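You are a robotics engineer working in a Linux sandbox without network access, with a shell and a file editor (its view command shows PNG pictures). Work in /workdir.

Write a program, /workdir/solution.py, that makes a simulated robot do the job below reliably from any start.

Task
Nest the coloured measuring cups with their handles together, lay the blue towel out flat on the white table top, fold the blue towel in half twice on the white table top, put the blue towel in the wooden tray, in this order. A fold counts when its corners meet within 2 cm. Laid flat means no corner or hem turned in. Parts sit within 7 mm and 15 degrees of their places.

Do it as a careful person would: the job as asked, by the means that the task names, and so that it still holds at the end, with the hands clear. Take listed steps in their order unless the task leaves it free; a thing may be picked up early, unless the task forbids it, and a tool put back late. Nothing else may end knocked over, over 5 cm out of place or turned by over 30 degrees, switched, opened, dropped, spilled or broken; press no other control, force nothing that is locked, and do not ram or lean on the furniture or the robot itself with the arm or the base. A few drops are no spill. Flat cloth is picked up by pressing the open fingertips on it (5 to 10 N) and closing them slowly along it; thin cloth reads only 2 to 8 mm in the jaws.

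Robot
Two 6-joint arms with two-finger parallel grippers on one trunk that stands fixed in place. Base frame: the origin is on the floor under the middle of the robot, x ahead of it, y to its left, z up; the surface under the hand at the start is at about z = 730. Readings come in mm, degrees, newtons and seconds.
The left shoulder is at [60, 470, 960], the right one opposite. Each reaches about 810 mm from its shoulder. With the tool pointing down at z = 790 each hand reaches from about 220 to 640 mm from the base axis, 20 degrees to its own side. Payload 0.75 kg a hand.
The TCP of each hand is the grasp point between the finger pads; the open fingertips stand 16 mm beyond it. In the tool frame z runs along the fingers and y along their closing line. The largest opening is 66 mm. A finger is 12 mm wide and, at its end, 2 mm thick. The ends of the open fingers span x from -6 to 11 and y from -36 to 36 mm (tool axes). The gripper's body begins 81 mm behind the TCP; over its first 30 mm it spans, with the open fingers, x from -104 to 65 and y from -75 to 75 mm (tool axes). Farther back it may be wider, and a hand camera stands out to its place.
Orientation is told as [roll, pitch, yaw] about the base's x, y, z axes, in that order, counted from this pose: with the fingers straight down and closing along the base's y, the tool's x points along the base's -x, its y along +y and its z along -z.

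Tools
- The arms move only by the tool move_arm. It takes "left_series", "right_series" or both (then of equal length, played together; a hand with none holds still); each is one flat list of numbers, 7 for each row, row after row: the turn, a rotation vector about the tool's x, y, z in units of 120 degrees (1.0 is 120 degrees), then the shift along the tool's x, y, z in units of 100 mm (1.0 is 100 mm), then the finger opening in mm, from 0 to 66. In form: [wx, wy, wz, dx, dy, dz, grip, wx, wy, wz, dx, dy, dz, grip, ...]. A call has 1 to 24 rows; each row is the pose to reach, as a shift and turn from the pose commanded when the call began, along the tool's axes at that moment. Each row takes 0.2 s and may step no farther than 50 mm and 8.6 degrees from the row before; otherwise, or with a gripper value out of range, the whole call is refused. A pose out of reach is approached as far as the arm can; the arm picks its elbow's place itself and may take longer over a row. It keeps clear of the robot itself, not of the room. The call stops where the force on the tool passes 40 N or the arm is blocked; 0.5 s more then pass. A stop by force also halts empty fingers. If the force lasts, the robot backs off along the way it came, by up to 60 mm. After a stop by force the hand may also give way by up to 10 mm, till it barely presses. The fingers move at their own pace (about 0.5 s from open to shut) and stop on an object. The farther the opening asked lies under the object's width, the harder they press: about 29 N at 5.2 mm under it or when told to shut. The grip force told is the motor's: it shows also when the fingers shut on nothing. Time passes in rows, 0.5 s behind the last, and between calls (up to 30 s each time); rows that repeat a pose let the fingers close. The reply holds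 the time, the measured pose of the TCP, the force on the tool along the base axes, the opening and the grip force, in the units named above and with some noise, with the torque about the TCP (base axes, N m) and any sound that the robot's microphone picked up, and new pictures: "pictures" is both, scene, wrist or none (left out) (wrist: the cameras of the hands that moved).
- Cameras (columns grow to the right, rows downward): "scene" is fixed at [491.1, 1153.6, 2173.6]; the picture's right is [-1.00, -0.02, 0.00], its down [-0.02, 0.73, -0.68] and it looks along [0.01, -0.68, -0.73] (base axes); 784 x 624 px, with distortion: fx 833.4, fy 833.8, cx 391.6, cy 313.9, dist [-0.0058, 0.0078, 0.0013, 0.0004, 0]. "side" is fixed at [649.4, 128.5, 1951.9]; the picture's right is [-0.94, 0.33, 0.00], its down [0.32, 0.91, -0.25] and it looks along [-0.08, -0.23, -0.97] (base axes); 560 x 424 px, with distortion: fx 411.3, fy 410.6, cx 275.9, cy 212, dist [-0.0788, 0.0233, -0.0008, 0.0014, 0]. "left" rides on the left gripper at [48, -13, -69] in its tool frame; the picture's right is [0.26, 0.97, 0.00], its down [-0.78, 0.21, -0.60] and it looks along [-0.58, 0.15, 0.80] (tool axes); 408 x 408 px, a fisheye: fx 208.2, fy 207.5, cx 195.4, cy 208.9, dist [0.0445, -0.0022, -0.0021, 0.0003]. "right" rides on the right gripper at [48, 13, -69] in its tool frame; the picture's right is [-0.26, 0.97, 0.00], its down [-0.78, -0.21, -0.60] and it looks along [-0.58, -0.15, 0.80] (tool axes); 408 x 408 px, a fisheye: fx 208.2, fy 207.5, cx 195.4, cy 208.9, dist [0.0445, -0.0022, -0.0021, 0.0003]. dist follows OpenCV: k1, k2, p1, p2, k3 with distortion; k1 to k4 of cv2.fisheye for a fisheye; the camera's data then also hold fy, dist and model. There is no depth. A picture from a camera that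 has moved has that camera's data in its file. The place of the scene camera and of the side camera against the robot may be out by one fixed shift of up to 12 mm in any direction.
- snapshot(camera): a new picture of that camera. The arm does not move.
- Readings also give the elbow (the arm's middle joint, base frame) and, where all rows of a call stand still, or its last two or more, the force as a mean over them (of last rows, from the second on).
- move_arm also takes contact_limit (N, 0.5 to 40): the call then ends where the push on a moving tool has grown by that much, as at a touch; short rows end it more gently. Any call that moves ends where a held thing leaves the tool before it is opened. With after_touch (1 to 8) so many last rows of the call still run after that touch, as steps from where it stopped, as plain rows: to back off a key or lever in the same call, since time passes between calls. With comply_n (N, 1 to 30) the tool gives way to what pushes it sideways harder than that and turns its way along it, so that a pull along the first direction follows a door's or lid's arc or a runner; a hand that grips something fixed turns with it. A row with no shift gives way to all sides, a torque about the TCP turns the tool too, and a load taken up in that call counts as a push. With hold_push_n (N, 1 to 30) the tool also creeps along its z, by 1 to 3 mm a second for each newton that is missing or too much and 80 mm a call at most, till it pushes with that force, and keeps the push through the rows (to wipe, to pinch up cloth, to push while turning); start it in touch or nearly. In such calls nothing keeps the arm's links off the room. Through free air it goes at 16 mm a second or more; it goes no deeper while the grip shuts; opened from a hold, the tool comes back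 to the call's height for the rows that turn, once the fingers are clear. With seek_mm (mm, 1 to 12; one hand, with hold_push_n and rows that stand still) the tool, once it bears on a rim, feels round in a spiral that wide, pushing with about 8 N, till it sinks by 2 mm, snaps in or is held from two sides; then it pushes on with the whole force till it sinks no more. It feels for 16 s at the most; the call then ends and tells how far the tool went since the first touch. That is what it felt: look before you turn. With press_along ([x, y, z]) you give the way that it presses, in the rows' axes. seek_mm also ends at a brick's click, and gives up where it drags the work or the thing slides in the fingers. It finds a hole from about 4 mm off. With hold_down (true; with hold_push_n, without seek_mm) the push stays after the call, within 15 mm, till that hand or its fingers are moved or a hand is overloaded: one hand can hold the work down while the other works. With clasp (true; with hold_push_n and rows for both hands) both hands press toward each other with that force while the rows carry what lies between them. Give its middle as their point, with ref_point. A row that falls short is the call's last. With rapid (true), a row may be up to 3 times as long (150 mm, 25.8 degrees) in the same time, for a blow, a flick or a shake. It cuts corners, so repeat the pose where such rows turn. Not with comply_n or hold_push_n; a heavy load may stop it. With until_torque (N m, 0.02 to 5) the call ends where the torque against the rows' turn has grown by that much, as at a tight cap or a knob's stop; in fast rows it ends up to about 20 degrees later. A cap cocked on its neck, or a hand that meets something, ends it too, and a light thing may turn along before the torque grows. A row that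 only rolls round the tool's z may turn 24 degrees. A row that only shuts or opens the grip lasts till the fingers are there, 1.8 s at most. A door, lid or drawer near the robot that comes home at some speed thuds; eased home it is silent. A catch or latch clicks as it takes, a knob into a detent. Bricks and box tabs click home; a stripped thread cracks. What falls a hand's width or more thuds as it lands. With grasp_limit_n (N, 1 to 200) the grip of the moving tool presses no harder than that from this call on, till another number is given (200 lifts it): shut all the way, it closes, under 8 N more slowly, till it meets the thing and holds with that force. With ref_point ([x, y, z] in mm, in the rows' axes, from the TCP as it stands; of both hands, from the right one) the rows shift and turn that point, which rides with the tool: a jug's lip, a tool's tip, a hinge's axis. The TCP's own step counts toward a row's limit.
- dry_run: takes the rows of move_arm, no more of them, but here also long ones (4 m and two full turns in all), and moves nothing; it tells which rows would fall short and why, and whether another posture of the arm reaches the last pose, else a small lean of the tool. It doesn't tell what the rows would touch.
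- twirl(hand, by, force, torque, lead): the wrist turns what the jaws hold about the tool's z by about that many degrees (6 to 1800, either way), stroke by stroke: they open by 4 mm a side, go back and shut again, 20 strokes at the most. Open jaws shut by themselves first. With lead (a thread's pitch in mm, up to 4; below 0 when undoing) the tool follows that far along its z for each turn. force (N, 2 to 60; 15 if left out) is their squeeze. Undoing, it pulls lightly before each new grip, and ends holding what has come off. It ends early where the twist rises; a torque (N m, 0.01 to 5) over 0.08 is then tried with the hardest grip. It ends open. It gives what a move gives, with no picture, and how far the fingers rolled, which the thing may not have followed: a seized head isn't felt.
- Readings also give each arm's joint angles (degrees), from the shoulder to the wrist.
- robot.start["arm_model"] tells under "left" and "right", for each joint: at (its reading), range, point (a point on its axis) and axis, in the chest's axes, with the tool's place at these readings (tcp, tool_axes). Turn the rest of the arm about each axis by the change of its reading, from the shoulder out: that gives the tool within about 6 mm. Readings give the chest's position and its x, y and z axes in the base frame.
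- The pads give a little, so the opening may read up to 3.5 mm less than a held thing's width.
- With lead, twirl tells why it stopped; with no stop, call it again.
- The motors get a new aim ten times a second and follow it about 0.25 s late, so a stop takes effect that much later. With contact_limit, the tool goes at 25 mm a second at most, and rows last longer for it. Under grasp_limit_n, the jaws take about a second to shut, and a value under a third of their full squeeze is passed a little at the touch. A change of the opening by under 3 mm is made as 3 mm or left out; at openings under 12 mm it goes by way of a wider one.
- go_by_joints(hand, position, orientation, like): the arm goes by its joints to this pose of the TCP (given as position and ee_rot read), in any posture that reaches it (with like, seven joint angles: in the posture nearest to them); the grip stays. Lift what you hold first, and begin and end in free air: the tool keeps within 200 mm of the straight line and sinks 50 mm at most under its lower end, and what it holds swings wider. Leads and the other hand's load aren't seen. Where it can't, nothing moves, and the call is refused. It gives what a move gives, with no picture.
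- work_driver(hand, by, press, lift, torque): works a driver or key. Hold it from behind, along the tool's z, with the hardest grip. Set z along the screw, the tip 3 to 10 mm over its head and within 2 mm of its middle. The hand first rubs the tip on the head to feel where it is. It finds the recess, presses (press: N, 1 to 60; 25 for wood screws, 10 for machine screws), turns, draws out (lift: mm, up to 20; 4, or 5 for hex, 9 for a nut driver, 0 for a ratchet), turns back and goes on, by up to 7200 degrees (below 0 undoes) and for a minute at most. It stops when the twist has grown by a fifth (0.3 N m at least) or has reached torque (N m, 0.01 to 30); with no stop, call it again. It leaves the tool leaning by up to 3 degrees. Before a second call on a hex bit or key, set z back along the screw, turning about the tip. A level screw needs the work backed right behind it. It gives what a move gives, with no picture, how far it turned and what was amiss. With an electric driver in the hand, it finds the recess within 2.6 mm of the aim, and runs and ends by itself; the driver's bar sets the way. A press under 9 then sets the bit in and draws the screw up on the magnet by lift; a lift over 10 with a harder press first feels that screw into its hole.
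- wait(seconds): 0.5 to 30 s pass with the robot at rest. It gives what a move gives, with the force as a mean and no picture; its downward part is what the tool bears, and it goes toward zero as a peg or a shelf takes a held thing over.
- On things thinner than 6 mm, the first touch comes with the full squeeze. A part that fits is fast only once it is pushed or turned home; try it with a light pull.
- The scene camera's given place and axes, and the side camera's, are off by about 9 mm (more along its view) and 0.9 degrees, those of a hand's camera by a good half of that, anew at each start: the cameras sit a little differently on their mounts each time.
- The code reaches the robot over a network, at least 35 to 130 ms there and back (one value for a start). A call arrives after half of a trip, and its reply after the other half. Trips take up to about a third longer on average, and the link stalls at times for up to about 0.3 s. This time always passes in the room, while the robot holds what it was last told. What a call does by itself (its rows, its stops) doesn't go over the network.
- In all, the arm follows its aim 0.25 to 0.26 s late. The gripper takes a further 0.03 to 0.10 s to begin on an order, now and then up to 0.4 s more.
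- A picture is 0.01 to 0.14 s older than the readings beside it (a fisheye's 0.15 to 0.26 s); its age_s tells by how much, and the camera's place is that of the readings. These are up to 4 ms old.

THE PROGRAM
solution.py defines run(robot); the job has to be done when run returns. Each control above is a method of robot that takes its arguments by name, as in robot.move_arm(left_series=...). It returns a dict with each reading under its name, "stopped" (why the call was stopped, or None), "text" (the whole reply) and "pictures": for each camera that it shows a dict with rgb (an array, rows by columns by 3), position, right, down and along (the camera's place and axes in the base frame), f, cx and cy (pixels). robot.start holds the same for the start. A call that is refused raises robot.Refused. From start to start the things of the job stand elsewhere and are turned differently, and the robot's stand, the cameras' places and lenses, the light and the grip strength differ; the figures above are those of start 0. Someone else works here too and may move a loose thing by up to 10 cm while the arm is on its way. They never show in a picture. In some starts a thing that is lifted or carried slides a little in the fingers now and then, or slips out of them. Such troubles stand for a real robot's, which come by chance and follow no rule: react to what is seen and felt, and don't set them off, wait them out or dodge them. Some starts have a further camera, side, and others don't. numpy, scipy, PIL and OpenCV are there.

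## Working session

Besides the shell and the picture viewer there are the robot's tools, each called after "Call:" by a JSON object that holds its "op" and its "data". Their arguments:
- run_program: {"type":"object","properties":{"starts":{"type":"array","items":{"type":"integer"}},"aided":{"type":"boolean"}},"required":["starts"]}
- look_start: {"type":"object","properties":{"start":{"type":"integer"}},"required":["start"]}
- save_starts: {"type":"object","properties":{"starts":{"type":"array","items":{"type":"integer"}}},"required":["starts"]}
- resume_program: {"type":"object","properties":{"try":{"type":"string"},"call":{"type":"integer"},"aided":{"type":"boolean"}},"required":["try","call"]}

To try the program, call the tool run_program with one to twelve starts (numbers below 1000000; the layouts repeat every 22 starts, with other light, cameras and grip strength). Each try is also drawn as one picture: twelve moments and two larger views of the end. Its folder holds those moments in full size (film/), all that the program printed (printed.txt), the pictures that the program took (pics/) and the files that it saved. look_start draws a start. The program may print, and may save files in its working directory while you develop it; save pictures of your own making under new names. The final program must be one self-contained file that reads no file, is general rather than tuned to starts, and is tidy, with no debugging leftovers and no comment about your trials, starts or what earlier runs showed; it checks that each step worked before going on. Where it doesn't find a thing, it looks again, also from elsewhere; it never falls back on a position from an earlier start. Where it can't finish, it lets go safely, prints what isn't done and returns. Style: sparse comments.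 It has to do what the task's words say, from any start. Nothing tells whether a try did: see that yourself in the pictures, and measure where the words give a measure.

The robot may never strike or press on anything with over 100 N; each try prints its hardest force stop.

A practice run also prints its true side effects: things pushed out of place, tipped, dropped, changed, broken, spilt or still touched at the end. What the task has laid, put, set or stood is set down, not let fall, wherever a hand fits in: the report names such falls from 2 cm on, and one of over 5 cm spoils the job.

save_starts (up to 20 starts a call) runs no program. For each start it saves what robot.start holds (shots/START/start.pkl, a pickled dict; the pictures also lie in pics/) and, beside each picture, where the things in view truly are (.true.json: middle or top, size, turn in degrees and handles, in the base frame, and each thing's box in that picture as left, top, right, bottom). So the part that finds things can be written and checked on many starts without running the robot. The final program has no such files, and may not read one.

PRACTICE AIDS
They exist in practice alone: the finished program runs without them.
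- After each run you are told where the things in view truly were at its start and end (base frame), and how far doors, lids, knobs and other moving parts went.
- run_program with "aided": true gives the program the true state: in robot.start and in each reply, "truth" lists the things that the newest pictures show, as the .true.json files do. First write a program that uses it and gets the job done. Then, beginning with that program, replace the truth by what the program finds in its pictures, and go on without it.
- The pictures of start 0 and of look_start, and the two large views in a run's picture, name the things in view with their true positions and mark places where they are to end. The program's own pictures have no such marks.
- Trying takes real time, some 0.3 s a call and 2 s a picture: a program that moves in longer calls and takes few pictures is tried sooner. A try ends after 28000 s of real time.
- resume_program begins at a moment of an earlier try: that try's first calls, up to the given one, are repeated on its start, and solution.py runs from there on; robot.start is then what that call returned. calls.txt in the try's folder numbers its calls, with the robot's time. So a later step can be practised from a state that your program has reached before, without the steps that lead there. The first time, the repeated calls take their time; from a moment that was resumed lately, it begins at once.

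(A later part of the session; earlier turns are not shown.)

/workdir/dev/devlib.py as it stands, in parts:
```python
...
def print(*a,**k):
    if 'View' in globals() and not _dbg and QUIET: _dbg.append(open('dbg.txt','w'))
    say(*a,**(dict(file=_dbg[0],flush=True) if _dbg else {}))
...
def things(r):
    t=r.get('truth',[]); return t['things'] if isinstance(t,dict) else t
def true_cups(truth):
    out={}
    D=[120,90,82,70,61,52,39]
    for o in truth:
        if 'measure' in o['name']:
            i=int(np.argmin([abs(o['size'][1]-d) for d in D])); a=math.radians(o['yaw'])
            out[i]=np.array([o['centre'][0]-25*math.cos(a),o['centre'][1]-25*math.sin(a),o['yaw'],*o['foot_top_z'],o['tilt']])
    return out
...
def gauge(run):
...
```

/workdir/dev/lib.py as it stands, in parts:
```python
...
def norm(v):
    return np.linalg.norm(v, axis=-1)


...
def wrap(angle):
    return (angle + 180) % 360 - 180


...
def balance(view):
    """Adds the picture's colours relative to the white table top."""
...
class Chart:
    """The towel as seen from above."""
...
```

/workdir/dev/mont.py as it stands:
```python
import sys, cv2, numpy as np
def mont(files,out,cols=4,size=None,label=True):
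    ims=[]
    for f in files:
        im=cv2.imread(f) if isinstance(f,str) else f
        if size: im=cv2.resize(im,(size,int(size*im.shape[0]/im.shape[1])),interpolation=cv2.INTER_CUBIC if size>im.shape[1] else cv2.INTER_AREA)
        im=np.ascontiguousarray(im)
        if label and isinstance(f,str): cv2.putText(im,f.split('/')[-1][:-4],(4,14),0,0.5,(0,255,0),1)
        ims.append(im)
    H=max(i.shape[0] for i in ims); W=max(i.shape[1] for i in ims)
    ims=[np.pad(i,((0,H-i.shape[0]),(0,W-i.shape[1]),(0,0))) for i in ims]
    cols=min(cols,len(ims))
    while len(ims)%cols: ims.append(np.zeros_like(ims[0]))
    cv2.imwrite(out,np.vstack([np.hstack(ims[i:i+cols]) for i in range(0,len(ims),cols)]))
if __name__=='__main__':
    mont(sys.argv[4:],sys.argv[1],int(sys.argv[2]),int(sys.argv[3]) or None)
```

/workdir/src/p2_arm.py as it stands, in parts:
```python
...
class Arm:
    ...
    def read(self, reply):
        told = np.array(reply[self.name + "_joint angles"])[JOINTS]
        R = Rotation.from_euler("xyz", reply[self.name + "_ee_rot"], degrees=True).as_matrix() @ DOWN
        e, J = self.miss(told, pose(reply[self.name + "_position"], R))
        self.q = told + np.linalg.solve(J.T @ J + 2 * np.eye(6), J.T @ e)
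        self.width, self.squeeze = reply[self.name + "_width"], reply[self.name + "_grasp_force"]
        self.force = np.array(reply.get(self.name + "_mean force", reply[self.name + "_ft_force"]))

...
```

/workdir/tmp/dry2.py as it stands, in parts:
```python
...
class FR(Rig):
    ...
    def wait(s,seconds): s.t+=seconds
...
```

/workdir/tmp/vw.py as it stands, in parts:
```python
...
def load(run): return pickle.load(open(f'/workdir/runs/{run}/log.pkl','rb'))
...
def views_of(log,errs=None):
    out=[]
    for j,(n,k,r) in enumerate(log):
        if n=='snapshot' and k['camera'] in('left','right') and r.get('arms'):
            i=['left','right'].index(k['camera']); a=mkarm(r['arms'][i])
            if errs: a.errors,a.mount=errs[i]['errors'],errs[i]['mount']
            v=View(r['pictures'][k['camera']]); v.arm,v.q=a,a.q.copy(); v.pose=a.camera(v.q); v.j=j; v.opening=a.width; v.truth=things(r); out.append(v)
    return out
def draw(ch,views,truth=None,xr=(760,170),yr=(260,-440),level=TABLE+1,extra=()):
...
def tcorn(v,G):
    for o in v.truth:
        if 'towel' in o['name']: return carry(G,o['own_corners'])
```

```bash
cd /workdir && cat src/p4_cups.py
```

```text
# ---------------------------------------------------------------- nesting the cups

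PARK = {"left": ((300, 330, 1000), -30), "right": ((300, -330, 1000), 30)}
SURVEY = {"left": [((270, 290, 900), -35, 8), ((400, 260, 930), -60, 0), ((520, 240, 930), -140, -8),
                   ((420, 130, 960), 0, -12), ((460, 80, 905), 70, 0), ((340, 40, 920), 15, 18)],
          "right": [((270, -250, 930), 55, 15), ((450, -100, 925), 125, 0), ((470, 20, 935), 60, 25),
                    ((380, -40, 960), 50, -5), ((280, 10, 905), 0, 0), ((370, -10, 905), 150, 10)]}
BITE = 10.0
PAD = 2.5
AJAR = 22.0
FLOOR = 4.0
DROP = 10.0


def reach_for(arm, target):
    return arm.solve(target, arm.seed(target))


def go(rig, arm, target):
    q = arm.solve(target)
    if q is None or np.abs(q - arm.goal).max() > 60:
        q = reach_for(arm, target)
    if q is None:
        raise Trouble(f"the {arm.name} hand cannot reach {target[:3, 3].round()}")
    rig.travel({arm: q})


def park(rig, *arms):
    rig.travel({arm: reach_for(arm, hand_pose(*PARK[arm.name])) for arm in arms})


def strain(arm, T):
    """Distance from the shoulder to the wrist."""
    return norm(T[..., :3, 3] - 200 * T[..., :3, 2] - arm.shoulder)


class Pinch:
    """A way to hold a cup by its wall: where on the rim, with the cup on which side, and how much the hand leans."""

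    def __init__(self, cup, azimuth, side, lean):
        self.lean, self.spot = lean, (azimuth, side)
        self.handle_hidden = abs(side * (azimuth - 180) + 70)
        wall = heading(azimuth) * (cup.radius - WALL / 2) + UP * (cup.height - BITE)
        self.hand = hand_pose(wall, azimuth + 90 * side, lean) @ pose((-PAD, 0, -TIP))
        self.outer_finger = heading(azimuth) * (cup.radius + 10)
        back, inward = -heading(azimuth + 90 * side), -heading(azimuth)
        self.peek = back * 5 + inward * cup.radius / 2 + UP * 100
        self.aside = back * 15 + inward * (cup.radius + 42) + UP * 80

    def over(self, T):
        return T @ shifted(self.hand, self.peek)

    def beside(self, T):
        return T @ shifted(self.hand, self.aside)


class Nesting:
    def __init__(self, rig):
        self.rig = rig
        self.cups = [Cup(*kind) for kind in CUP_KINDS]
        self.bare = self.site = self.moving = self.astray = None
        self.settled = False
        self.pinches, self.tried, self.failed, self.rejected = {}, None, [], []
        for cup in self.cups:
            pinches = [Pinch(cup, azimuth, side, lean) for azimuth in range(60, 301, 15) for side in (-1, 1)
                       for lean in (0, 12, -12, 22, 30, 37, 43)]
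            still = np.eye(4)
            self.pinches[cup] = pinches, np.array([[p.over(still), p.hand, p.beside(still), p.hand] for p in pinches])

    def survey(self):
        rig, views = self.rig, []
        for arm in rig.arms:
            rig.jump(arm, reach_for(arm, hand_pose(*PARK[arm.name])))
        for arm in rig.arms[::-1]:
            for place in SURVEY[arm.name]:
                go(rig, arm, hand_pose(*place))
                views += rig.look(arm)
            park(rig, arm)
            seat_camera(arm, views[-len(SURVEY[arm.name]):])
        calibrate(rig, self.cups, views)
        self.bare = bare_table(views)
        for cup in self.cups:
            if cup.pose is not None:
                self.stamp(self.bare, cup, 1, 14)

    @staticmethod
    def stamp(image, cup, value, margin=0):
        for point, radius in zip(*cup.footprint()):
            cell = ((point - GRID[0, 0])[:2] / CELL).round().astype(int)
            cv2.circle(image, tuple(cell.tolist()), round((radius + margin) / CELL), value, -1)

    def room_around(self, points, without, reserved=True):
        """Distance of the points from all cups but the given one, and from the place reserved for the nest."""
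        taken = [cup.footprint() for cup in self.cups if cup is not without and cup.pose is not None]
        if reserved and self.site is not None and without is not self.cups[0]:
            taken.append(self.cups[0].footprint(self.site))
        centres, radii = map(np.concatenate, zip(*taken))
        return (norm((np.asarray(points)[..., None, :] - centres)[..., :2]) - radii).min(-1)

    def plan(self, arm, cup, source, target, nesting):
        """The easiest pinch with which the arm can take the cup from source to target, and its cost."""
        pinches, stations = self.pinches[cup]
        stations = np.concatenate([source @ stations[:, :2], target @ stations[:, 2:]], 1)
        strains = strain(arm, stations).max(1)
        fingers = np.array([pinch.outer_finger for pinch in pinches])
        room = self.room_around(carry(source, fingers), cup, reserved=False)
        if not nesting:
            room = np.minimum(room, self.room_around(carry(target, fingers), cup))
        costs = np.array([(abs(pinch.lean) + 0.07 * pinch.handle_hidden) * (1 if nesting else 0.3) for pinch in pinches])
        costs += 0.2 * (strains - 555).clip(0) + (25 - room).clip(0) + 0.002 * strains
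        costs += [25 * self.failed.count((arm, cup, pinch.spot)) for pinch in pinches]
        possible = (strains < 587) & (room > 10) & (clearance(stations).min(1) > 0)
        for k in [k for k in costs.argsort() if possible[k]][:25]:
            qs = [reach_for(arm, T) for T in stations[k]]
            if all(q is not None and arm.room(q) > 2 and q[4] > 12 for q in qs):
                way = [arm.tool(q) @ inv(pinches[k].hand) for q in np.linspace(qs[0], qs[2], 10)[1:]]
                if min(map(cup.nearest, way)) > min(STAND_FRONT + 8, cup.nearest(source)):
                    return costs[k], arm, pinches[k]
        return math.inf, arm, None

    def best_plan(self, cup, source, target, nesting):
        return min((self.plan(arm, cup, source, target, nesting) for arm in self.rig.arms), key=lambda plan: plan[0])

    def seat(self, cup):
        """Where the cup belongs in the next larger one."""
        outer = self.cups[self.cups.index(cup) - 1]
        twist = wrap(yaw_of(self.cups[0].pose) - yaw_of(outer.pose))
        return outer.pose @ pose(UP * FLOOR, turn(UP * twist))

    def way_station(self, cup, goal, nesting):
        """A free place for the cup from which it is easy to take on to goal, and the cost of going by it."""
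        free = cv2.distanceTransform(self.bare, cv2.DIST_L2, 5) * CELL
        spots = GRID[::7, ::7][free[::7, ::7] > cup.radius + 10]
        spots = spots[self.room_around(spots, cup) > cup.radius + 12]
        reaches = np.array([norm((spots - arm.shoulder)[:, :2]) for arm in self.rig.arms])
        far = norm((cup.pose[:3, 3] - self.rig.left.shoulder)[:2]) > 700
        order = reaches[0].clip(500) + far * reaches[1].clip(620) + 0.05 * norm(spots - cup.pose[:3, 3])
        best = math.inf, None
        for count, spot in enumerate(spots[order.argsort()[:60]]):
            for yaw in range(0, 360, 45):
                T = standing(*spot[:2], yaw)
                points, radii = cup.footprint(T)
                if (self.room_around(points, cup) - radii).min() > 12 and on_grid(free, points).min() > 6:
                    cost = self.best_plan(cup, cup.pose, T, False)[0]
                    if cost < best[0]:
                        cost += self.best_plan(cup, T, goal, nesting)[0]
                        best = (cost, T) if cost < best[0] else best
            if best[0] < 12 + count:
                break
        return best

    def in_the_way(self, site):
        """The cups that stand where the largest one would."""
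        points, radii = self.cups[0].footprint(site)
        return [cup for cup in self.cups[1:] if (norm((points[:, None] - cup.footprint()[0])[..., :2])
                                                 - radii[:, None] - cup.footprint()[1]).min() < 12]

    def choose_site(self):
        """A place for the nest by the table's left edge, out of the towel's way."""
        red, left = self.cups[0], self.rig.left
        free = cv2.distanceTransform(self.bare, cv2.DIST_L2, 5) * CELL
        spots = GRID[::5, ::5][free[::5, ::5] > red.radius + 12]
        spots = spots[norm((spots - left.shoulder)[:, :2]) < 550]
        sites = [standing(*spot[:2], yaw) for spot in spots[spots[:, 1] > spots[:, 1].max() - 40]
                 for yaw in range(0, 181, 30)]
        sites = [site for site in sites if all(gap(site, other)[0] > 30 for other in self.rejected)]
        sites.sort(key=lambda site: 20 * len(self.in_the_way(site)) - site[1, 3] - 0.3 * site[0, 3])
        for site in sites[:150]:
            parked = [(cup, cup.pose) for cup in self.in_the_way(site)]
            for cup, _ in parked:
                cup.pose = None
            cost = self.plan(left, red, red.pose, site, False)[0]
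            for cup, T in parked:
                cup.pose = T
            if cost < math.inf:
                return site
        return None

    def stack(self):
        return [cup for cup in self.cups if cup.nested or cup is self.cups[0]]

    def see_nest(self, view):
        """Updates the poses of the nested cups; tells whether the innermost was seen."""
        *outer, top = self.stack()
        before = top.pose
        if not top.locate(view):
            return False
        moved = gap(before, top.pose)[0] > 10
        for cup in outer:
            cup.pose = top.pose @ inv(before) @ cup.pose if moved else cup.pose
            cup.track(view, cup.pose)
        return True

    def search(self, seen, name):
        """Looks from the survey's places in turn until seen accepts a picture."""
        rig = self.rig
        for arm in rig.arms:
            arm.grip = OPEN
            park(rig, *rig.arms)
            for place in SURVEY[arm.name]:
                go(rig, arm, hand_pose(*place))
                if seen(rig.look(arm)[0]):
                    return
        raise Trouble(f"the {name} is not to be seen")

    def pick(self, arm, cup, pinch):
        """Takes the cup by its wall and lifts it."""
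        rig = self.rig
        arm.grip = AJAR
        grasp = cup.pose @ pinch.hand
        rig.move(arm, shifted(grasp, UP * 60), shifted(grasp, UP * 42))
        self.moving = arm, cup, grasp
        rig.lower({arm: grasp}, [24, 13, 0], step=6.5)
        if (arm.tool() - grasp)[2, 3] > 5:
            raise Trouble(f"the fingers did not get round the {cup.name} cup's wall")
        print('  grasp', (arm.tool() - grasp)[:3, 3], arm.offset)  # DEBUG
        rig.fingers([arm], 0, 7)
        if not arm.holds() or arm.width > 6:
            raise Trouble(f"missed the {cup.name} cup")
        rig.move(arm, shifted(grasp, UP * 15), shifted(grasp, UP * 75), step=20)

    def in_hand(self, arm, cup, view, held):
        """The cup's pose in the tool's frame."""
        T, agree = cup.fit(view, arm.tool() @ held, [2, 2, 2, 2, 2, 4], (16, 8, 4, 2.5, 2.5))
        d = inv(arm.tool()) @ T  # DEBUG
        print('  held', agree, d[:3, 3] - held[:3, 3], turn_of(d[:3, :3] @ held[:3, :3].T), arm.width)  # DEBUG
        if agree < 12 or not arm.holds():
            raise Trouble(f"the {cup.name} cup is not in the hand")
        return inv(arm.tool()) @ T

    def set_down(self, arm, cup, pinch, target):
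        rig = self.rig
        go(rig, arm, pinch.beside(target))
        hand = target @ inv(self.in_hand(arm, cup, rig.look(arm)[0], inv(pinch.hand)))
        rig.move(arm, shifted(hand, UP * 70), shifted(hand, UP * 32), step=20)
        rig.lower({arm: hand}, [18, 8, 0.5], step=5)
        cup.pose, cup.shifted = target, True

    def insert(self, arm, cup, pinch):
        """Lowers the held cup into the innermost one and moves both onto the axis of the largest."""
        rig, red, outer = self.rig, self.cups[0], self.stack()[-1]
        go(rig, arm, pinch.beside(self.seat(cup)))
        view = rig.look(arm)[0]
        held = self.in_hand(arm, cup, view, inv(pinch.hand))
        before = outer.pose
        if not self.see_nest(view):
            self.astray = outer
            raise Trouble("the nest is not in its place")
        print('  outer', outer.pose[:3, 3] - before[:3, 3], outer.pose[:3, 3] - red.pose[:3, 3], round(yaw_of(outer.pose)))  # DEBUG
        target = self.seat(cup)
        hand, rim = target @ inv(held), outer.height - FLOOR
        rig.move(arm, shifted(hand, UP * (rim + 38)), shifted(hand, UP * (rim + 29)), step=20)
        rig.lower({arm: hand}, [rim + 17, rim + 8, rim + 5, rim + 2, rim - 10])
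        print('  in', arm.tool()[:3, 3] - hand[:3, 3] - UP * (rim - 10), arm.force)  # DEBUG
        if (arm.tool() - hand)[2, 3] > rim - 5:
            raise Trouble(f"the {cup.name} cup caught on the rim")
        aside = at((red.pose - target)[:2, 3].clip(-7, 7), 0)
        rig.move(arm, shifted(arm.wanted(), UP * (DROP + 16 - rim)), shifted(arm.wanted(), UP * (DROP + 10 - rim) + aside), step=6)
        print('  down', arm.tool()[:3, 3] - hand[:3, 3] - UP * DROP - aside, arm.force)  # DEBUG
        cup.pose, cup.nested, cup.foot = shifted(target, aside), True, outer.foot + FLOOR

    def release(self, arm):
        rig = self.rig
        self.moving = None
        rig.fingers([arm], 14)
        rig.move(arm, shifted(arm.wanted(), UP * 25), step=10)
        arm.grip = OPEN

    def transfer(self, cup, target=None):
        """Takes the cup to target, or into the nest. Tells whether it did; it does not if the cup has moved."""
        rig = self.rig
        _, arm, pinch = self.best_plan(cup, cup.pose, self.seat(cup) if target is None else target, target is None)
        if pinch is None:
            raise Trouble(f"there is no way to take the {cup.name} cup")
        self.tried = arm, cup, pinch.spot
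        other = rig.left if arm is rig.right else rig.right
        if gap(other.wanted(), hand_pose(*PARK[other.name]))[0] > 20:
            park(rig, other)
        arm.grip = OPEN
        go(rig, arm, pinch.over(cup.pose))
        before = cup.pose
        if not cup.locate(rig.look(arm)[0]):
            self.astray = cup
            raise Trouble(f"the {cup.name} cup is not in its place")
        print(cup.name, arm.name, pinch.lean, cup.pose[:3, 3] - before[:3, 3], 'nest' if target is None else target[:2, 3])  # DEBUG
        if max(gap(before, cup.pose)) > 10:
            return False
        self.pick(arm, cup, pinch)
        if target is None:
            self.insert(arm, cup, pinch)
        else:
            self.set_down(arm, cup, pinch, target)
        self.release(arm)
        rig.move(arm, pinch.over(cup.pose))
        view = rig.look(arm)[0]
        before = cup.pose  # DEBUG
        if not (self.see_nest(view) if cup.nested else cup.locate(view)):
            self.astray = cup
            raise Trouble(f"the {cup.name} cup is not where it was put")
        print('  placed', cup.pose[:3, 3] - before[:3, 3], round(wrap(yaw_of(cup.pose) - yaw_of(before)), 1), [round(norm((c.pose - self.cups[0].pose)[:2, 3]), 1) for c in self.stack()[1:]])  # DEBUG
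        return True

    def advance(self):
        """Takes the next step."""
        red = self.cups[0]
        lost = self.astray or next((cup for cup in self.cups if cup.pose is None), None)
        if lost:
            self.astray = None
            self.search(self.see_nest if lost in self.stack()[1:] else lambda view: lost.locate(view, 1000), lost.name + " cup")
        elif not self.settled:
            self.site = self.choose_site() if self.site is None else self.site
            blocking = [] if self.site is None else self.in_the_way(self.site)
            station = self.way_station(blocking[0], self.site, True)[1] if blocking else None
            if station is not None:
                self.transfer(blocking[0], station)
            elif blocking:
                self.rejected.append(self.site)
                self.site = None
            elif self.site is None or self.transfer(red, self.site):
                self.settled, self.site = True, None
        else:
            cup = self.cups[len(self.stack())]
            direct = self.best_plan(cup, cup.pose, self.seat(cup), True)[0]
            limit = 60 if cup.shifted else 18
            cost, station = self.way_station(cup, self.seat(cup), True) if direct > limit else (math.inf, None)
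            self.transfer(cup, station if cost < direct + 3 else None)

    def let_go(self):
        """Puts back a cup that is still in the hand, and lifts the hands clear."""
        rig = self.rig
        if self.moving:
            arm, cup, grasp = self.moving
            if arm.holds() and gap(arm.wanted(), grasp)[0] > 12:
                rig.move(arm, shifted(arm.wanted(), UP * max(0, (grasp - arm.wanted())[2, 3] + 95)), step=20)
                go(rig, arm, shifted(grasp, UP * 95))
                rig.move(arm, shifted(grasp, UP * 32), step=20)
                rig.lower({arm: grasp}, [18, 1], step=5)
            self.release(arm)
        for arm in rig.arms:
            if arm.wanted()[2, 3] < TABLE + 130:
                rig.move(arm, shifted(arm.wanted(), UP * 60))

    def nest(self):
        for _ in range(40):
            if len(self.stack()) == len(self.cups) and not self.astray:
                return
            try:
                self.advance()
            except Trouble as trouble:
                print(trouble)
                self.failed.append(self.tried)
                self.let_go()
        raise Trouble("the cups are not nested")
```

```bash
cd /workdir && for s in 10 17 6 0; do echo == $s; grep -E "^## fold|   fold|   shut \[\([0-9]|^## stow|FAILED|STOP" runs/046_start$s/dbg.txt | tail -9 | cut -c1-260; done; python3 - <<'E'
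import pickle
log=pickle.load(open('runs/046_start10/log.pkl','rb'))
import numpy as np
t=np.array([r.get('t',np.nan) for n,k,r in log]); w=np.cumsum([r.get('wall',0) for n,k,r in log])
for T in (100,200,300,400,500,600,700,800,900):
    i=np.nanargmin(abs(t-T)); print(T,round(w[i]),end=' | ')
print()
for n,k,r in log[::-1]:
    tr=r.get('truth'); tr=tr['things'] if isinstance(tr,dict) else tr
    o=[o for o in tr or [] if 'towel' in o['name']]
    if o: print(o[0]); break
E
ls runs/046_start10 runs/046_start10/film
```

```text
== 10
   fold [423.  -71.5 730. ] 176 248 dict_values([20, 30])
   shut [(3.0, 4.8), (2.6, 4.3)]
## fold1 True (8, 7) 479 666 open 0.51 top 741.0 sides (8, 297, 7, 296) diag (298, 295) [[526, -251, 731], [532, -251, 736], [572, 43, 737], [569, 42, 731]]
   fold [450.7 -90.6 730. ] 172 177 dict_values([36, 22])
STOP stopped in row 15 (right hand): the held thing left the tool
   shut [(3.3, 33.0), (4.0, 33.1)]
## fold2 False 30 500 705 open 0.27 top 753.0 sides (8, 15, 30, 11) diag (20, 17) [[473, -182, 734], [466, -184, 731], [457, -194, 738], [476, -171, 734]]
## FAILED the tray is not to be seen 532 760 open 0.3 top 802.0 sides (255, 242, 39, 12) diag (27, 260) [[374, -602, 738], [487, -373, 731], [361, -579, 743], [382, -611, 738]]
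== 17
   fold [425.5 -79.8 730. ] 177 247 dict_values([30, 28])
   shut [(2.2, 32.8), (2.4, 32.7)]
## fold1 False (16, 15) 526 740 open 0.51 top 754.0 sides (16, 296, 15, 294) diag (309, 282) [[571, 57, 732], [579, 43, 735], [524, -248, 731], [528, -234, 733]]
   fold [446.7 -89.9 730. ] 169 171 dict_values([36, 20])
STOP stopped in row 11 (right hand): the held thing left the tool
STOP stopped in row 4 (right hand): the held thing left the tool;
   shut [(6.7, 22.1), (3.4, 32.7)]
## fold2 False 271 550 781 open 0.35 top 768.0 sides (246, 42, 168, 203) diag (271, 179) [[590, -4, 733], [447, -204, 731], [405, -202, 734], [389, -35, 731]]
## FAILED bad fold 550 781 open 0.35 top 768.0 sides (246, 42, 168, 203) diag (271, 179) [[590, -4, 733], [447, -204, 731], [405, -202, 734], [389, -35, 731]]
== 6
STOP stopped in row 10 (right hand): the held thing left the tool
   fold [410.7 -64.6 730. ] 178 243 dict_values([20, 28])
   shut [(4.6, 5.4), (3.3, 7.3)]
## fold1 False (11, 8) 663 954 open 0.51 top 751.0 sides (11, 294, 8, 293) diag (298, 289) [[562, 44, 734], [571, 38, 732], [519, -251, 737], [520, -246, 731]]
   fold [445.4 -88.6 730. ] 171 171 dict_values([36, 20])
STOP stopped in row 15 (left hand): the held thing left the tool;
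   shut [(3.6, 33.1), (10.9, 33.0)]
## FAILED the crease did not come up between the fingers 673 976 open 0.49 top 750.0 sides (16, 280, 8, 291) diag (291, 280) [[555, 43, 735], [565, 31, 733], [525, -246, 738], [522, -246, 731]]
== 0
   fold [422.5 -75.6 730. ] -179 245 dict_values([36, 28])
STOP stopped in row 12 (left hand): the held thing left the tool;
   shut [(2.3, 28.9), (2.1, 28.9)]
## fold1 True (9, 8) 731 1084 open 0.51 top 747.0 sides (9, 295, 8, 294) diag (295, 295) [[537, -256, 732], [528, -255, 732], [573, 37, 731], [580, 35, 733]]
   fold [450.5 -92.6 730. ] 172 167 dict_values([36, 20])
STOP stopped in row 15 (left hand): the held thing left the tool;
## FAILED  737 1111 open 0.42 top 756.0 sides (7, 249, 12, 238) diag (246, 240) [[552, -226, 732], [545, -228, 732], [565, 20, 731], [571, 11, 736]]
100 142 | 200 315 | 300 464 | 400 722 | 500 1078 | 600 1406 | 700 1695 | 800 1869 | 900 1869 | 
{'name': 'blue towel', 'centre': [496.0, -526.0, 754.0], 'corners': [[361.0, -579.0, 743.0], [563.0, -593.0, 737.0], [608.0, -525.0, 766.0], [487.0, -373.0, 731.0]], 'top_z': 802.0, 'own_corners': [[374.0, -602.0, 738.0], [487.0, -373.0, 731.0], [361.0, -579.0, 743.0], [382.0, -611.0, 738.0]], 'lies_open': 0.3}
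runs/046_start10:
calls.txt
dbg.txt
film
film.png
log.pkl
pics
printed.txt
solution.py
state.pkl
survey.pkl

runs/046_start10/film:
00_0s.png
01_24s.png
02_73s.png
03_98s.png
04_143s.png
05_178s.png
06_251s.png
07_310s.png
08_436s.png
09_540s.png
10_718s.png
11_760s.png
```

```bash
cd /workdir && cat tmp/st.py; grep -E "^## " runs/046_start10/dbg.txt runs/046_start2/dbg.txt runs/046_start17/dbg.txt | cut -c1-70
```

```text
exec(open('/workdir/tmp/vw.py').read())
# st.py RUN first count [cols] [size] [grun]: charts of the towel scans
run=sys.argv[1]; a=int(sys.argv[2]); n=int(sys.argv[3]); cols=int(sys.argv[4]) if len(sys.argv)>4 else 4; size=int(sys.argv[5]) if len(sys.argv)>5 else 440
log=load(run); G=gauge(sys.argv[6] if len(sys.argv)>6 else run); V=views_of(log)
scans=[V[i:i+4] for i in range(len(V)-3) if [v.j-V[i].j for v in V[i:i+4]]==[0,1,4,5]]
print(len(scans),'scans')
ims=[]
for k,vs in list(enumerate(scans))[a:a+n]:
    vs=[balance(v) for v in vs]; ch=Chart(vs); t=[tcorn(v,G) for v in vs]; t=next((x for x in t[::-1] if x is not None),None)
    im=draw(ch,vs,t,xr=(720,160),yr=(240,-400)); cv2.putText(im,f'{k} @{vs[-1].j}',(5,25),0,0.9,(0,0,200),2)
    ims.append(cv2.resize(im,(size,size*im.shape[0]//im.shape[1]),interpolation=cv2.INTER_AREA))
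while len(ims)%cols: ims.append(0*ims[0])
cv2.imwrite('/workdir/tmp/m.png',np.vstack([np.hstack(ims[i:i+cols]) for i in range(0,len(ims),cols)]))
runs/046_start10/dbg.txt:## N339/0 256 339 open 0.19 top 813.0 sides (
runs/046_start10/dbg.txt:## 0.18 270 352 open 0.19 top 813.0 sides (14
runs/046_start10/dbg.txt:## 0.59 314 433 open 0.62 top 757.0 sides (41
runs/046_start10/dbg.txt:## A0.75 340 471 open 0.76 top 761.0 sides (4
runs/046_start10/dbg.txt:## F0.96[ 3  2  7 11] 368 510 open 0.97 top 7
runs/046_start10/dbg.txt:## F0.97[1 2 4 4] 407 560 open 0.99 top 738.0
runs/046_start10/dbg.txt:## F0.99[3 2 2 2] 446 610 open 1.0 top 737.0 
runs/046_start10/dbg.txt:## fold1 True (8, 7) 479 666 open 0.51 top 74
runs/046_start10/dbg.txt:## fold2 False 30 500 705 open 0.27 top 753.0
runs/046_start10/dbg.txt:## FAILED the tray is not to be seen 532 760 
runs/046_start2/dbg.txt:## N372/0 278 372 open 0.19 top 821.0 sides (1
runs/046_start2/dbg.txt:## 0.18 292 385 open 0.19 top 821.0 sides (156
runs/046_start2/dbg.txt:## !rner is not to be seen 308 422 open 0.29 t
runs/046_start2/dbg.txt:## 0.23 320 437 open 0.25 top 784.0 sides (215
runs/046_start2/dbg.txt:## !pinch missed the towel 328 457 open 0.24 t
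runs/046_start2/dbg.txt:## 0.22 338 467 open 0.24 top 784.0 sides (211
runs/046_start2/dbg.txt:## !pinch missed the towel 346 496 open 0.24 t
runs/046_start2/dbg.txt:## 0.23 356 505 open 0.24 top 784.0 sides (211
runs/046_start2/dbg.txt:## 0.53 401 591 open 0.54 top 767.0 sides (358
runs/046_start2/dbg.txt:## A0.79 428 629 open 0.81 top 758.0 sides (42
runs/046_start2/dbg.txt:## F0.80 456 670 open 0.82 top 771.0 sides (40
runs/046_start2/dbg.txt:## A0.75 481 709 open 0.77 top 768.0 sides (40
runs/046_start2/dbg.txt:## A0.81[ 8  1 60 79] 508 749 open 0.83 top 75
runs/046_start2/dbg.txt:## F0.78 536 789 open 0.81 top 760.0 sides (41
runs/046_start2/dbg.txt:## A0.89[32  1  9 18] 562 829 open 0.91 top 74
runs/046_start2/dbg.txt:## F0.75 601 878 open 0.77 top 761.0 sides (42
runs/046_start2/dbg.txt:## F0.86[32  1 68  1] 629 919 open 0.87 top 75
runs/046_start2/dbg.txt:## F0.86[44  1 48  9] 657 960 open 0.87 top 74
runs/046_start2/dbg.txt:## FAILED not flat 674 990 open 0.85 top 755.0
runs/046_start17/dbg.txt:## N381/0 279 381 open 0.19 top 810.0 sides (
runs/046_start17/dbg.txt:## 0.17 293 394 open 0.19 top 810.0 sides (14
runs/046_start17/dbg.txt:## 0.56 336 473 open 0.57 top 764.0 sides (41
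runs/046_start17/dbg.txt:## A0.68 361 509 open 0.69 top 769.0 sides (4
runs/046_start17/dbg.txt:## A0.83[ 2  3 71 79] 387 545 open 0.85 top 7
runs/046_start17/dbg.txt:## F0.98[1 4 1 2] 414 584 open 1.0 top 739.0 
runs/046_start17/dbg.txt:## F0.98[4 1 2 1] 453 634 open 0.99 top 740.0
runs/046_start17/dbg.txt:## F0.98[2 2 3 1] 493 684 open 1.0 top 738.0 
runs/046_start17/dbg.txt:## fold1 False (16, 15) 526 740 open 0.51 top
runs/046_start17/dbg.txt:## fold2 False 271 550 781 open 0.35 top 768.
runs/046_start17/dbg.txt:## FAILED bad fold 550 781 open 0.35 top 768.
```

```bash
cd /workdir && cat > tmp/fl.py <<'E'
exec(open('/workdir/tmp/vw.py').read())
ims=[]
for run,call in (('046_start10',446),('046_start10',479),('046_start2',629),('046_start17',526)):
    log=load(run); G=gauge(run); V=[v for v in views_of(log) if v.j<=call][-4:]
    vs=[balance(v) for v in V]; ch=Chart(vs); t=[tcorn(v,G) for v in vs]; t=next((x for x in t[::-1] if x is not None),None)
    im=draw(ch,vs,t,xr=(640,220),yr=(190,-350)); ims.append(cv2.resize(im,None,fx=1.4,fy=1.4))
cv2.imwrite('/workdir/tmp/m.png',np.vstack([np.hstack(ims[:2]),np.hstack(ims[2:])]))
E
python3 tmp/fl.py
```

```text
(no output)
```

View /workdir/tmp/m.png

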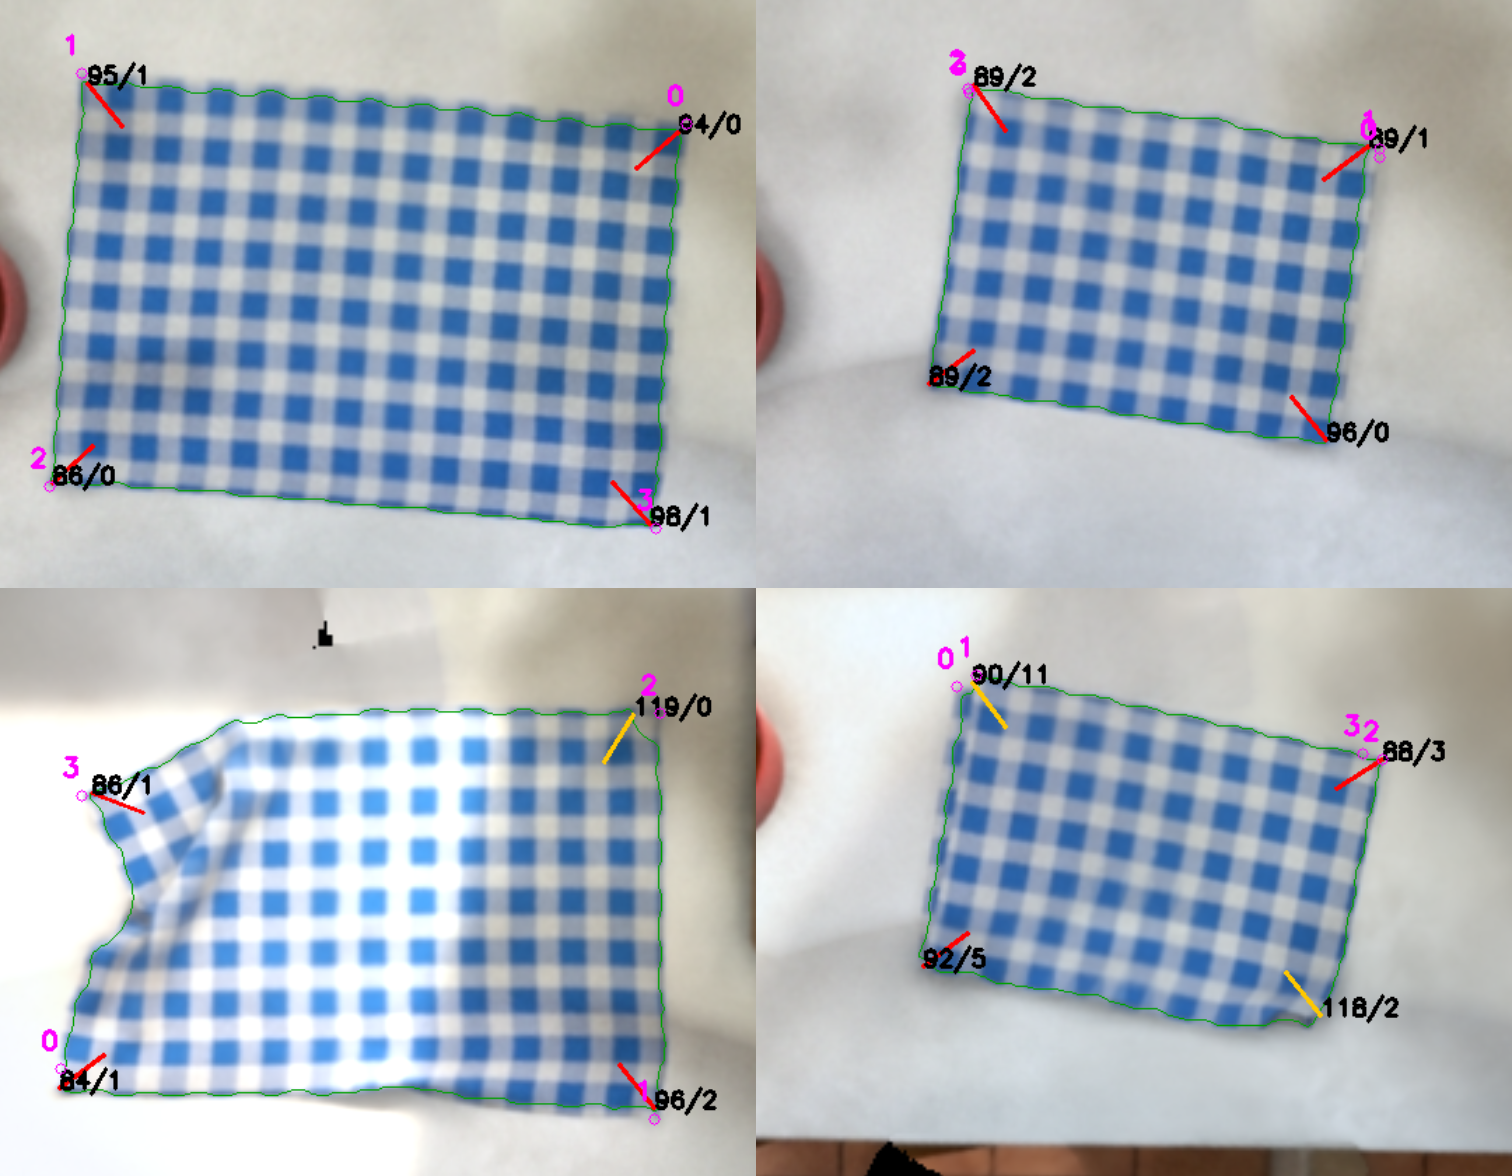

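```bash
cd /workdir && cp -r src src_046 && cat > solution.py <<'E'
import time
def run(robot):
    a=time.time()
    robot.wait(seconds=20)
    print('wall',round(a%10000),round(time.time()%10000))
E
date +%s | tail -c 5
```

```text
8841
```

Call:
{"op": "resume_program", "data": {"try": "046_start10", "call": 3, "aided": true}}

```text
start 10: the program ran to its end; ended at 25 s after 1 calls; force stops 0; side effects: none; picture: runs/047_start10/film.png
truly, at the start (base frame, mm): plastic measure middle [520.0, 108.0, 753.0], turned -5.0 degrees; plastic measure middle [600.0, -63.0, 753.0], turned -29.0 degrees; plastic measure middle [303.0, 257.0, 753.0], turned 147.0 degrees; plastic measure middle [307.0, 101.0, 752.0], turned -156.0 degrees; plastic measure middle [599.0, 237.0, 752.0], turned 14.0 degrees; plastic measure middle [367.0, -31.0, 752.0], turned 150.0 degrees; plastic measure middle [246.0, 1.0, 751.0], turned 13.0 degrees; blue towel middle [433.0, -270.0, 759.0], its own corners [[482.0, -263.0, 731.0], [426.0, -396.0, 731.0], [498.0, -327.0, 743.0], [401.0, -126.0, 731.0]], 19% lying open; white table top top [545.0, -190.0, 730.0], turned 90.0 degrees; wooden tray top [468.0, -540.0, 736.0], turned -96.0 degrees; wooden tray middle [468.0, -540.0, 745.0], turned -96.0 degrees
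truly, at the end (base frame, mm): plastic measure middle [520.0, 108.0, 753.0], turned -5.0 degrees; plastic measure middle [600.0, -63.0, 753.0], turned -29.0 degrees; plastic measure middle [303.0, 257.0, 753.0], turned 147.0 degrees; plastic measure middle [307.0, 101.0, 752.0], turned -156.0 degrees; plastic measure middle [599.0, 237.0, 752.0], turned 14.0 degrees; plastic measure middle [367.0, -31.0, 752.0], turned 150.0 degrees; plastic measure middle [246.0, 1.0, 751.0], turned 13.0 degrees; blue towel middle [433.0, -270.0, 759.0], its own corners [[482.0, -263.0, 731.0], [426.0, -396.0, 731.0], [498.0, -327.0, 743.0], [401.0, -126.0, 731.0]], 19% lying open; white table top top [545.0, -190.0, 730.0], turned 90.0 degrees; wooden tray top [468.0, -540.0, 736.0], turned -96.0 degrees; wooden tray middle [468.0, -540.0, 745.0], turned -96.0 degrees
wall 8942 8962
```

Call:
{"op": "resume_program", "data": {"try": "046_start6", "call": 3, "aided": true}}

```text
start 6: the program ran to its end; ended at 26 s after 1 calls; force stops 0; side effects: none; picture: runs/048_start6/film.png
truly, at the start (base frame, mm): plastic measure middle [520.0, 187.0, 753.0], turned 2.0 degrees; plastic measure middle [644.0, -54.0, 753.0], turned -12.0 degrees; plastic measure middle [290.0, 296.0, 753.0], turned 106.0 degrees; plastic measure middle [330.0, 135.0, 752.0], turned -177.0 degrees; plastic measure middle [539.0, 321.0, 752.0], turned -12.0 degrees; plastic measure middle [375.0, 22.0, 752.0], turned -179.0 degrees; plastic measure middle [256.0, -59.0, 751.0], turned -8.0 degrees; blue towel middle [467.0, -225.0, 763.0], its own corners [[522.0, -235.0, 731.0], [405.0, -333.0, 731.0], [485.0, -299.0, 757.0], [450.0, -86.0, 731.0]], 19% lying open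; white table top top [545.0, -140.0, 730.0], turned 90.0 degrees; wooden tray top [414.0, -475.0, 736.0], turned -94.0 degrees
truly, at the end (base frame, mm): plastic measure middle [520.0, 187.0, 753.0], turned 2.0 degrees; plastic measure middle [644.0, -54.0, 753.0], turned -12.0 degrees; plastic measure middle [290.0, 296.0, 753.0], turned 106.0 degrees; plastic measure middle [330.0, 135.0, 752.0], turned -177.0 degrees; plastic measure middle [539.0, 321.0, 752.0], turned -12.0 degrees; plastic measure middle [375.0, 22.0, 752.0], turned -179.0 degrees; plastic measure middle [256.0, -59.0, 751.0], turned -8.0 degrees; blue towel middle [467.0, -225.0, 763.0], its own corners [[522.0, -235.0, 731.0], [405.0, -333.0, 731.0], [485.0, -299.0, 757.0], [450.0, -86.0, 731.0]], 19% lying open; white table top top [545.0, -140.0, 730.0], turned 90.0 degrees; wooden tray top [414.0, -475.0, 736.0], turned -94.0 degrees; wooden tray middle [414.0, -475.0, 745.0], turned -94.0 degrees
wall 9002 9014
```

```bash
cd /workdir && for s in 17 0 10; do echo == $s; grep -B0 -E "^(pink|purple)|  (held|outer|in|down|placed|grasp)" runs/046_start$s/dbg.txt | tail -14 | cut -c1-150; done; cat > tmp/nv.py <<'E'
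exec(open('/workdir/tmp/vw.py').read())
for run in sys.argv[1:]:
    log=load(run); tr={}
    for n,k,r in log: tr.update(true_cups(things(r)))
    A=np.array([tr[k] for k in range(7)])
    print(run,'off',norm(A[1:,:2]-A[0,:2]),'step',norm(np.diff(A[:,:2],axis=0)),'yaw',wrap(A[1:,2]-A[0,2]),'tilt',A[:,-1].max(),'foot',A[-1,3])
E
python3 tmp/nv.py $(cd runs; ls -d 046*)
```

```text
== 17
pink left 0 [-0.5  2.2 -0.1] nest
  grasp [ 0.1 -1.2  1.3] [-0.9 -0.8  1. ]
  held 46 [ 0.7  1.5 -2.3] [-0.3  0.4  2.2] 2.2
  outer [-0.  -1.2 -1.7] [ 0.7 -5.6 17.1] 1
  in [ 0.8  0.1 -1.3] [ 2.2 -1.4  1.8]
  down [ 1.  -2.   3.3] [ 7.8 -5.8 -0.4]
  placed [ 2.2 -3.2 -0.2] 3.1 [np.float64(4.3), np.float64(6.6), np.float64(6.2), np.float64(3.7), np.float64(3.9)]
purple left 0 [1.  0.  1.4] nest
  grasp [ 0.7 -1.6  0.6] [ 0.8 -1.2  0.3]
  held 12 [ 0.5 -0.1  0.4] [ 0.2 -0.4  1.3] 2.6
  outer [ 0.7 -0.   0.7] [ 2.2 -3.5 21.7] 3
  in [ 0.5  0.3 -0.7] [ 1.2 -0.1  1.8]
  down [ 1.7 -1.4  1.8] [ 7.4 -4.  -1.1]
  placed [ 5.7 -1.7 -0.2] 20.3 [np.float64(3.5), np.float64(5.7), np.float64(5.9), np.float64(5.3), np.float64(3.5), np.float64(6.6)]
== 0
pink left 0 [ 1.9  1.3 -0.9] nest
  grasp [ 0.4  0.7 -0.3] [ 0.1  0.6 -1.6]
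  held 47 [ 1.3 -0.3 -2.6] [-0.2 -0.2 -3.9] 2.3
  outer [-0.   0.3 -1.2] [ 1.9 -1.6 16.5] 1
  in [ 0.6 -0.5  1.2] [ 1.2 -0.2  1.6]
  down [ 1.1 -0.8  1.2] [ 1.8 -0.6  2.2]
  placed [ 1.6 -0.5 -0. ] 0.4 [np.float64(0.4), np.float64(2.2), np.float64(0.9), np.float64(3.0), np.float64(1.4)]
purple left 12 [ 0.   1.5 -0.8] nest
  grasp [0.1 0.1 0.3] [ 0.1 -0.7  0.9]
  held 31 [ 2.5  1.3 -4. ] [ 0.2  0.  -0.8] 2.6
  outer [ 0.3 -0.2 -0.2] [ 1.6 -0.5 20.6] -3
  in [ 0.1 -0.4  0.5] [0.8 0.4 1.6]
  down [-0.1 -0.3  0.2] [2.4 0.  2.4]
  placed [-0.7 -0.4 -0.1] -9.6 [np.float64(1.1), np.float64(1.8), np.float64(0.9), np.float64(0.8), np.float64(2.0), np.float64(0.8)]
== 10
pink left 12 [0.2 0.6 0.3] nest
  grasp [-1.7  0.2  0.2] [-0.5 -1.   1.1]
  held 35 [ 0.4  1.  -5.9] [ 1.1 -1.1  1. ] 2.3
  outer [ 0.5  0.8 -1. ] [ 0.9 -0.2 18.7] 0
  in [-0.2  0.2 -0.6] [ 0.7 -1.   2.3]
  down [ 0.4  0.2 -0.2] [ 0.9 -1.4  2.3]
  placed [-0.1 -4.5  0.4] -6.7 [np.float64(1.9), np.float64(1.7), np.float64(4.5), np.float64(8.3), np.float64(4.9)]
purple left 0 [ 0.1 -0.8  1.6] nest
  grasp [ 0.4  2.1 -1. ] [ 0.4  1.1 -0.5]
  held 49 [ 0.2  1.3 -4. ] [-0.1  0.  -0.2] 2.6
  outer [-0.4 -0.  -1. ] [-1.2 -4.9 21.4] -6
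  in [ 0.4 -0.1 -0.7] [ 1.1 -0.9  3.1]
  down [-0.2 -1.4  0.4] [-0.1 -0.9  2.4]
  placed [-0.4 -2.4  1.2] 0.7 [np.float64(0.7), np.float64(1.7), np.float64(4.6), np.float64(8.4), np.float64(5.5), np.float64(2.8)]
046_start0 off [1.  1.4 1.  2.  2.2 0.4] step [1.  1.  1.  1.  1.9 2.6] yaw [ 0.  0.  0.  6.  0. -9.] tilt 0.0 foot 754.0
046_start1 off [1.2 2.2 3.2 1.8 1.5 4.2] step [1.2 1.  1.  2.  0.5 2.9] yaw [-3.  0. -2.  1. -7. -3.] tilt 0.0 foot 754.0
046_start10 off [1.1 2.1 5.4 5.7 5.  2.6] step [1.1 1.4 3.7 1.  0.6 3.1] yaw [ 1.  2.  1. -1. -7.  1.] tilt 0.0 foot 754.0
046_start13 off [4.5 4.1 2.8 2.8 2.8 1.4] step [4.5 0.4 3.1 0.7 0.  1.8] yaw [ 1.  0. -2. -1. -1.  0.] tilt 0.0 foot 754.0
046_start16 off [2.8 2.5 2.5 2.8 2.4 5.8] step [2.8 1.2 3.6 1.3 0.4 3.9] yaw [ 0. -3. -1. -2. -1.  2.] tilt 0.0 foot 754.0
046_start17 off [4.6 5.8 5.7 3.2 4.5 6.6] step [4.6 1.6 2.1 2.6 2.1 4.1] yaw [ 1.  0. -1.  0.  3. 19.] tilt 0.0 foot 754.0
046_start2 off [1.4 2.2 2.2 3.9 4.9 2.5] step [1.4 1.  0.  1.7 1.2 3. ] yaw [0. 0. 0. 4. 1. 1.] tilt 0.0 foot 754.0
046_start3 off [2.9 4.5 5.1 3.  1.4 2. ] step [2.9 1.7 2.1 2.2 1.6 3.4] yaw [4. 1. 0. 0. 1. 0.] tilt 0.0 foot 754.0
046_start4 off [2.1 3.4 4.5 3.6 2.4 0. ] step [2.1 1.4 2.6 2.1 1.2 2.4] yaw [-1. -1.  0. -1. -6.  0.] tilt 0.0 foot 754.0
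046_start5 off [1.6 1.2 2.2 1.  0.7 2.7] step [1.6 1.1 2.6 2.  1.3 2. ] yaw [ 8.  1.  0.  0. -4.  1.] tilt 0.0 foot 754.0
046_start6 off [1.  1.4 1.8 1.7 2.7 3.6] step [1.  1.  0.6 1.  0.9 1.6] yaw [ 0.  0.  2. -4. -2.  0.] tilt 0.0 foot 754.0
046_start7 off [1.1 2.2 1.  1.1 2.5 0.4] step [1.1 1.6 3.2 1.8 2.2 2.8] yaw [1. 0. 0. 1. 1. 1.] tilt 0.0 foot 754.0
```

```bash
cd /workdir && cat > tmp/mv.py <<'E'
exec(open('/workdir/tmp/vw.py').read())
import glob,re
for d in sorted(glob.glob('/workdir/runs/04[0-6]*')):
    run=d.split('/')[-1]; out=[]
    for f in ('dbg.txt','printed.txt'):
        try: L=open(d+'/'+f).read().split('\n')
        except: continue
        for l in L:
            m=re.match(r'(red|orange|yellow|green|teal|pink|purple) (left|right) \S+ \[([^\]]*)\]',l)
            if m and norm(np.array(m[3].split(),float))>12: out.append(l[:50])
            if 'not in its place' in l or 'not in the hand' in l or 'where it was' in l: out.append(l[:50])
    try:
        log=load(run); tr=[o['centre'][:2] for n,k,r in log for o in things(r) if 'tray' in o['name'] and 'centre' in o]
        if tr and np.ptp(tr,axis=0).max()>8: out.append(f'tray {np.ptp(tr,axis=0)}')
    except Exception as e: pass
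    if out: print(run,out)
E
python3 tmp/mv.py
```

```text
044_start10 ['the orange cup is not in its place', 'the pink cup is not where it was put', 'the purple cup is not in its place']
044_start16 ['the orange cup is not in the hand', 'the orange cup is not in the hand', 'the yellow cup is not in its place']
044_start17 ['the teal cup is not in its place']
044_start2 ['the teal cup is not in its place']
044_start5 ['red left 22 [ 50.2 -51.5  -0.4] [360. 200.]']
044_start6 ['pink left 0 [19.4 -1.3 -0.6] nest']
046_start1 ['the red cup is not in its place', 'orange left 0 [-9.3 33.2 -0.1] nest']
046_start16 ['red left -12 [-86.  -31.8  -0.4] [390. 230.]']
046_start3 ['orange left 43 [ 22.2 -46.   -0.1] [534. 126.]']
```

```bash
cd /workdir && cat tmp/dry2.py; grep -h "slipped" -B4 runs/046_start*/dbg.txt | grep -E "STOP|slipped" | cut -c1-110 | head -30
```

```text
exec(open('/workdir/tmp/vw.py').read())
log=load('025_start0'); base=[r for n,k,r in log if 'left_width' in r][-1]
class FR(Rig):
    def __init__(s):
        s.arms=[mkarm(a) for a in copy.deepcopy(log[-1][2]['arms'])]; s.left,s.right=s.arms; s.left.offset=np.zeros(3); s.right.offset=np.zeros(3); s.stopped=None; s.robot=s; s.t=0; s.worst=[]
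    def wait(s,seconds): s.t+=seconds
    def note(s,r): pass
    def look(s,*a): s.t+=1; return []
    def send(s,aims,grips=None,landed=False):
        for arm,qs in aims.items():
            Q=np.array([arm.aim]+list(qs)); st=np.abs(np.diff(Q,axis=0)).max()
            for q in qs:
                T=arm.tool(q); w=T[:3,3]-200*T[:3,2]
                if clearance(T)<0 or (w[0]<165 and w[2]<1050 and abs(w[1])<380) or q[4]<12 or st>14 or arm.room(q)<1 or (s.tw.heights is not None and s.tw.touches(T)) or (arm is s.right and w[1]<s.tw.tray[1,3]-150): print('     !',s.label,arm.name,'tip',tip_of(T).round(),'wrist',w.round(),'q',q.round(),'step',round(st),'touch',s.tw.touches(T)); break
            arm.aim=qs[-1]; arm.q=arm.goal.copy()
            if grips and arm in grips: arm.grip=grips[arm][-1]
            arm.width=max(arm.grip,3)
        s.t+=0.7+0.2*len(qs)
class C:
    def __init__(s,p,inw,sq=True): s.tip=s.apex=at(p,TABLE); s.inward=inw; s.square=sq; s.blunt=2; s.angle=90
class FC:
    mask=np.ones(MAP.shape[:2],np.uint8); corners=[]
def rect(m,ang,across,along):
    d,n=heading(ang),heading(ang+90); return np.array([m-across/2*d+along/2*n,m-across/2*d-along/2*n,m+across/2*d-along/2*n,m+across/2*d+along/2*n])
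for near,edge,tray in [(255,300,(555,-499,-3)),(205,350,(493,-441,8)),(205,350,(370,-454,5)),(255,250,(458,-545,1)),(205,300,(369,-524,-6)),(205,350,(431,-449,11))]:
    rig=FR(); cups=[Cup(*k) for k in CUP_KINDS]
    for i,c in enumerate(cups): c.foot=TABLE+4*i; c.pose=standing(525+(edge-250)*0.45,edge-72,60,c.foot)
    tw_=Towel(rig,cups); rig.tw=tw_; tw_.near=near; tw_.tray=standing(*tray,736); find_tray=lambda v:standing(*tray,736); rig.label='tray'
    tw_.look_at_tray(); m,ang=tw_.site(); print('==',near,edge,tray,'mid',tw_.middle,'site',m,ang)
    ch=FC(); Chart=lambda v,*a:ch
    def do(label,f):
        rig.label='scan'; tw_.scan(); rig.label=label; t=rig.t
        try: r=f(); print('  ',label,r,round(rig.t-t))
        except Trouble as e: print('  ',label,'TROUBLE',e)
    ch.corners=[C((400,60),-100)]; do('double',lambda:tw_.double_over(ch)); y=tw_.middle
    do('away1',lambda:tw_.lay(ch,(C((520,y+255),-118,False),C((285,y-96),11)),True))
    do('away2',lambda:tw_.lay(ch,(C((285,y+96),-11),C((520,y-255),118,False)),True))
    b=rect(m,ang,292,430)
    do('away3',lambda:tw_.lay(ch,(C(b[3],ang-135),C(b[2],ang+135)),True))
    do('final',lambda:tw_.lay(ch,(C(b[0],ang-45),C(b[1],ang+45)),False))
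    do('views',lambda:tw_.corner_views(b))
    do('fold1',lambda:tw_.fold(b,FOLDS[0]))
    do('fold2',lambda:tw_.fold(rect(CREASE+107*heading(-8),-8,212,292),FOLDS[1]))
    do('stow',lambda:tw_.stow(rect(CREASE+73*heading(-8),-8,146,212)))
## !the towel slipped 389 570 open 0.39 top 775.0 sides (224, 58, 319, 64) diag (279, 266) [[325, -140, 731], 
## !the towel slipped 540 784 open 0.93 top 750.0 sides (423, 293, 430, 270) diag (523, 499) [[274, -273, 734]
```

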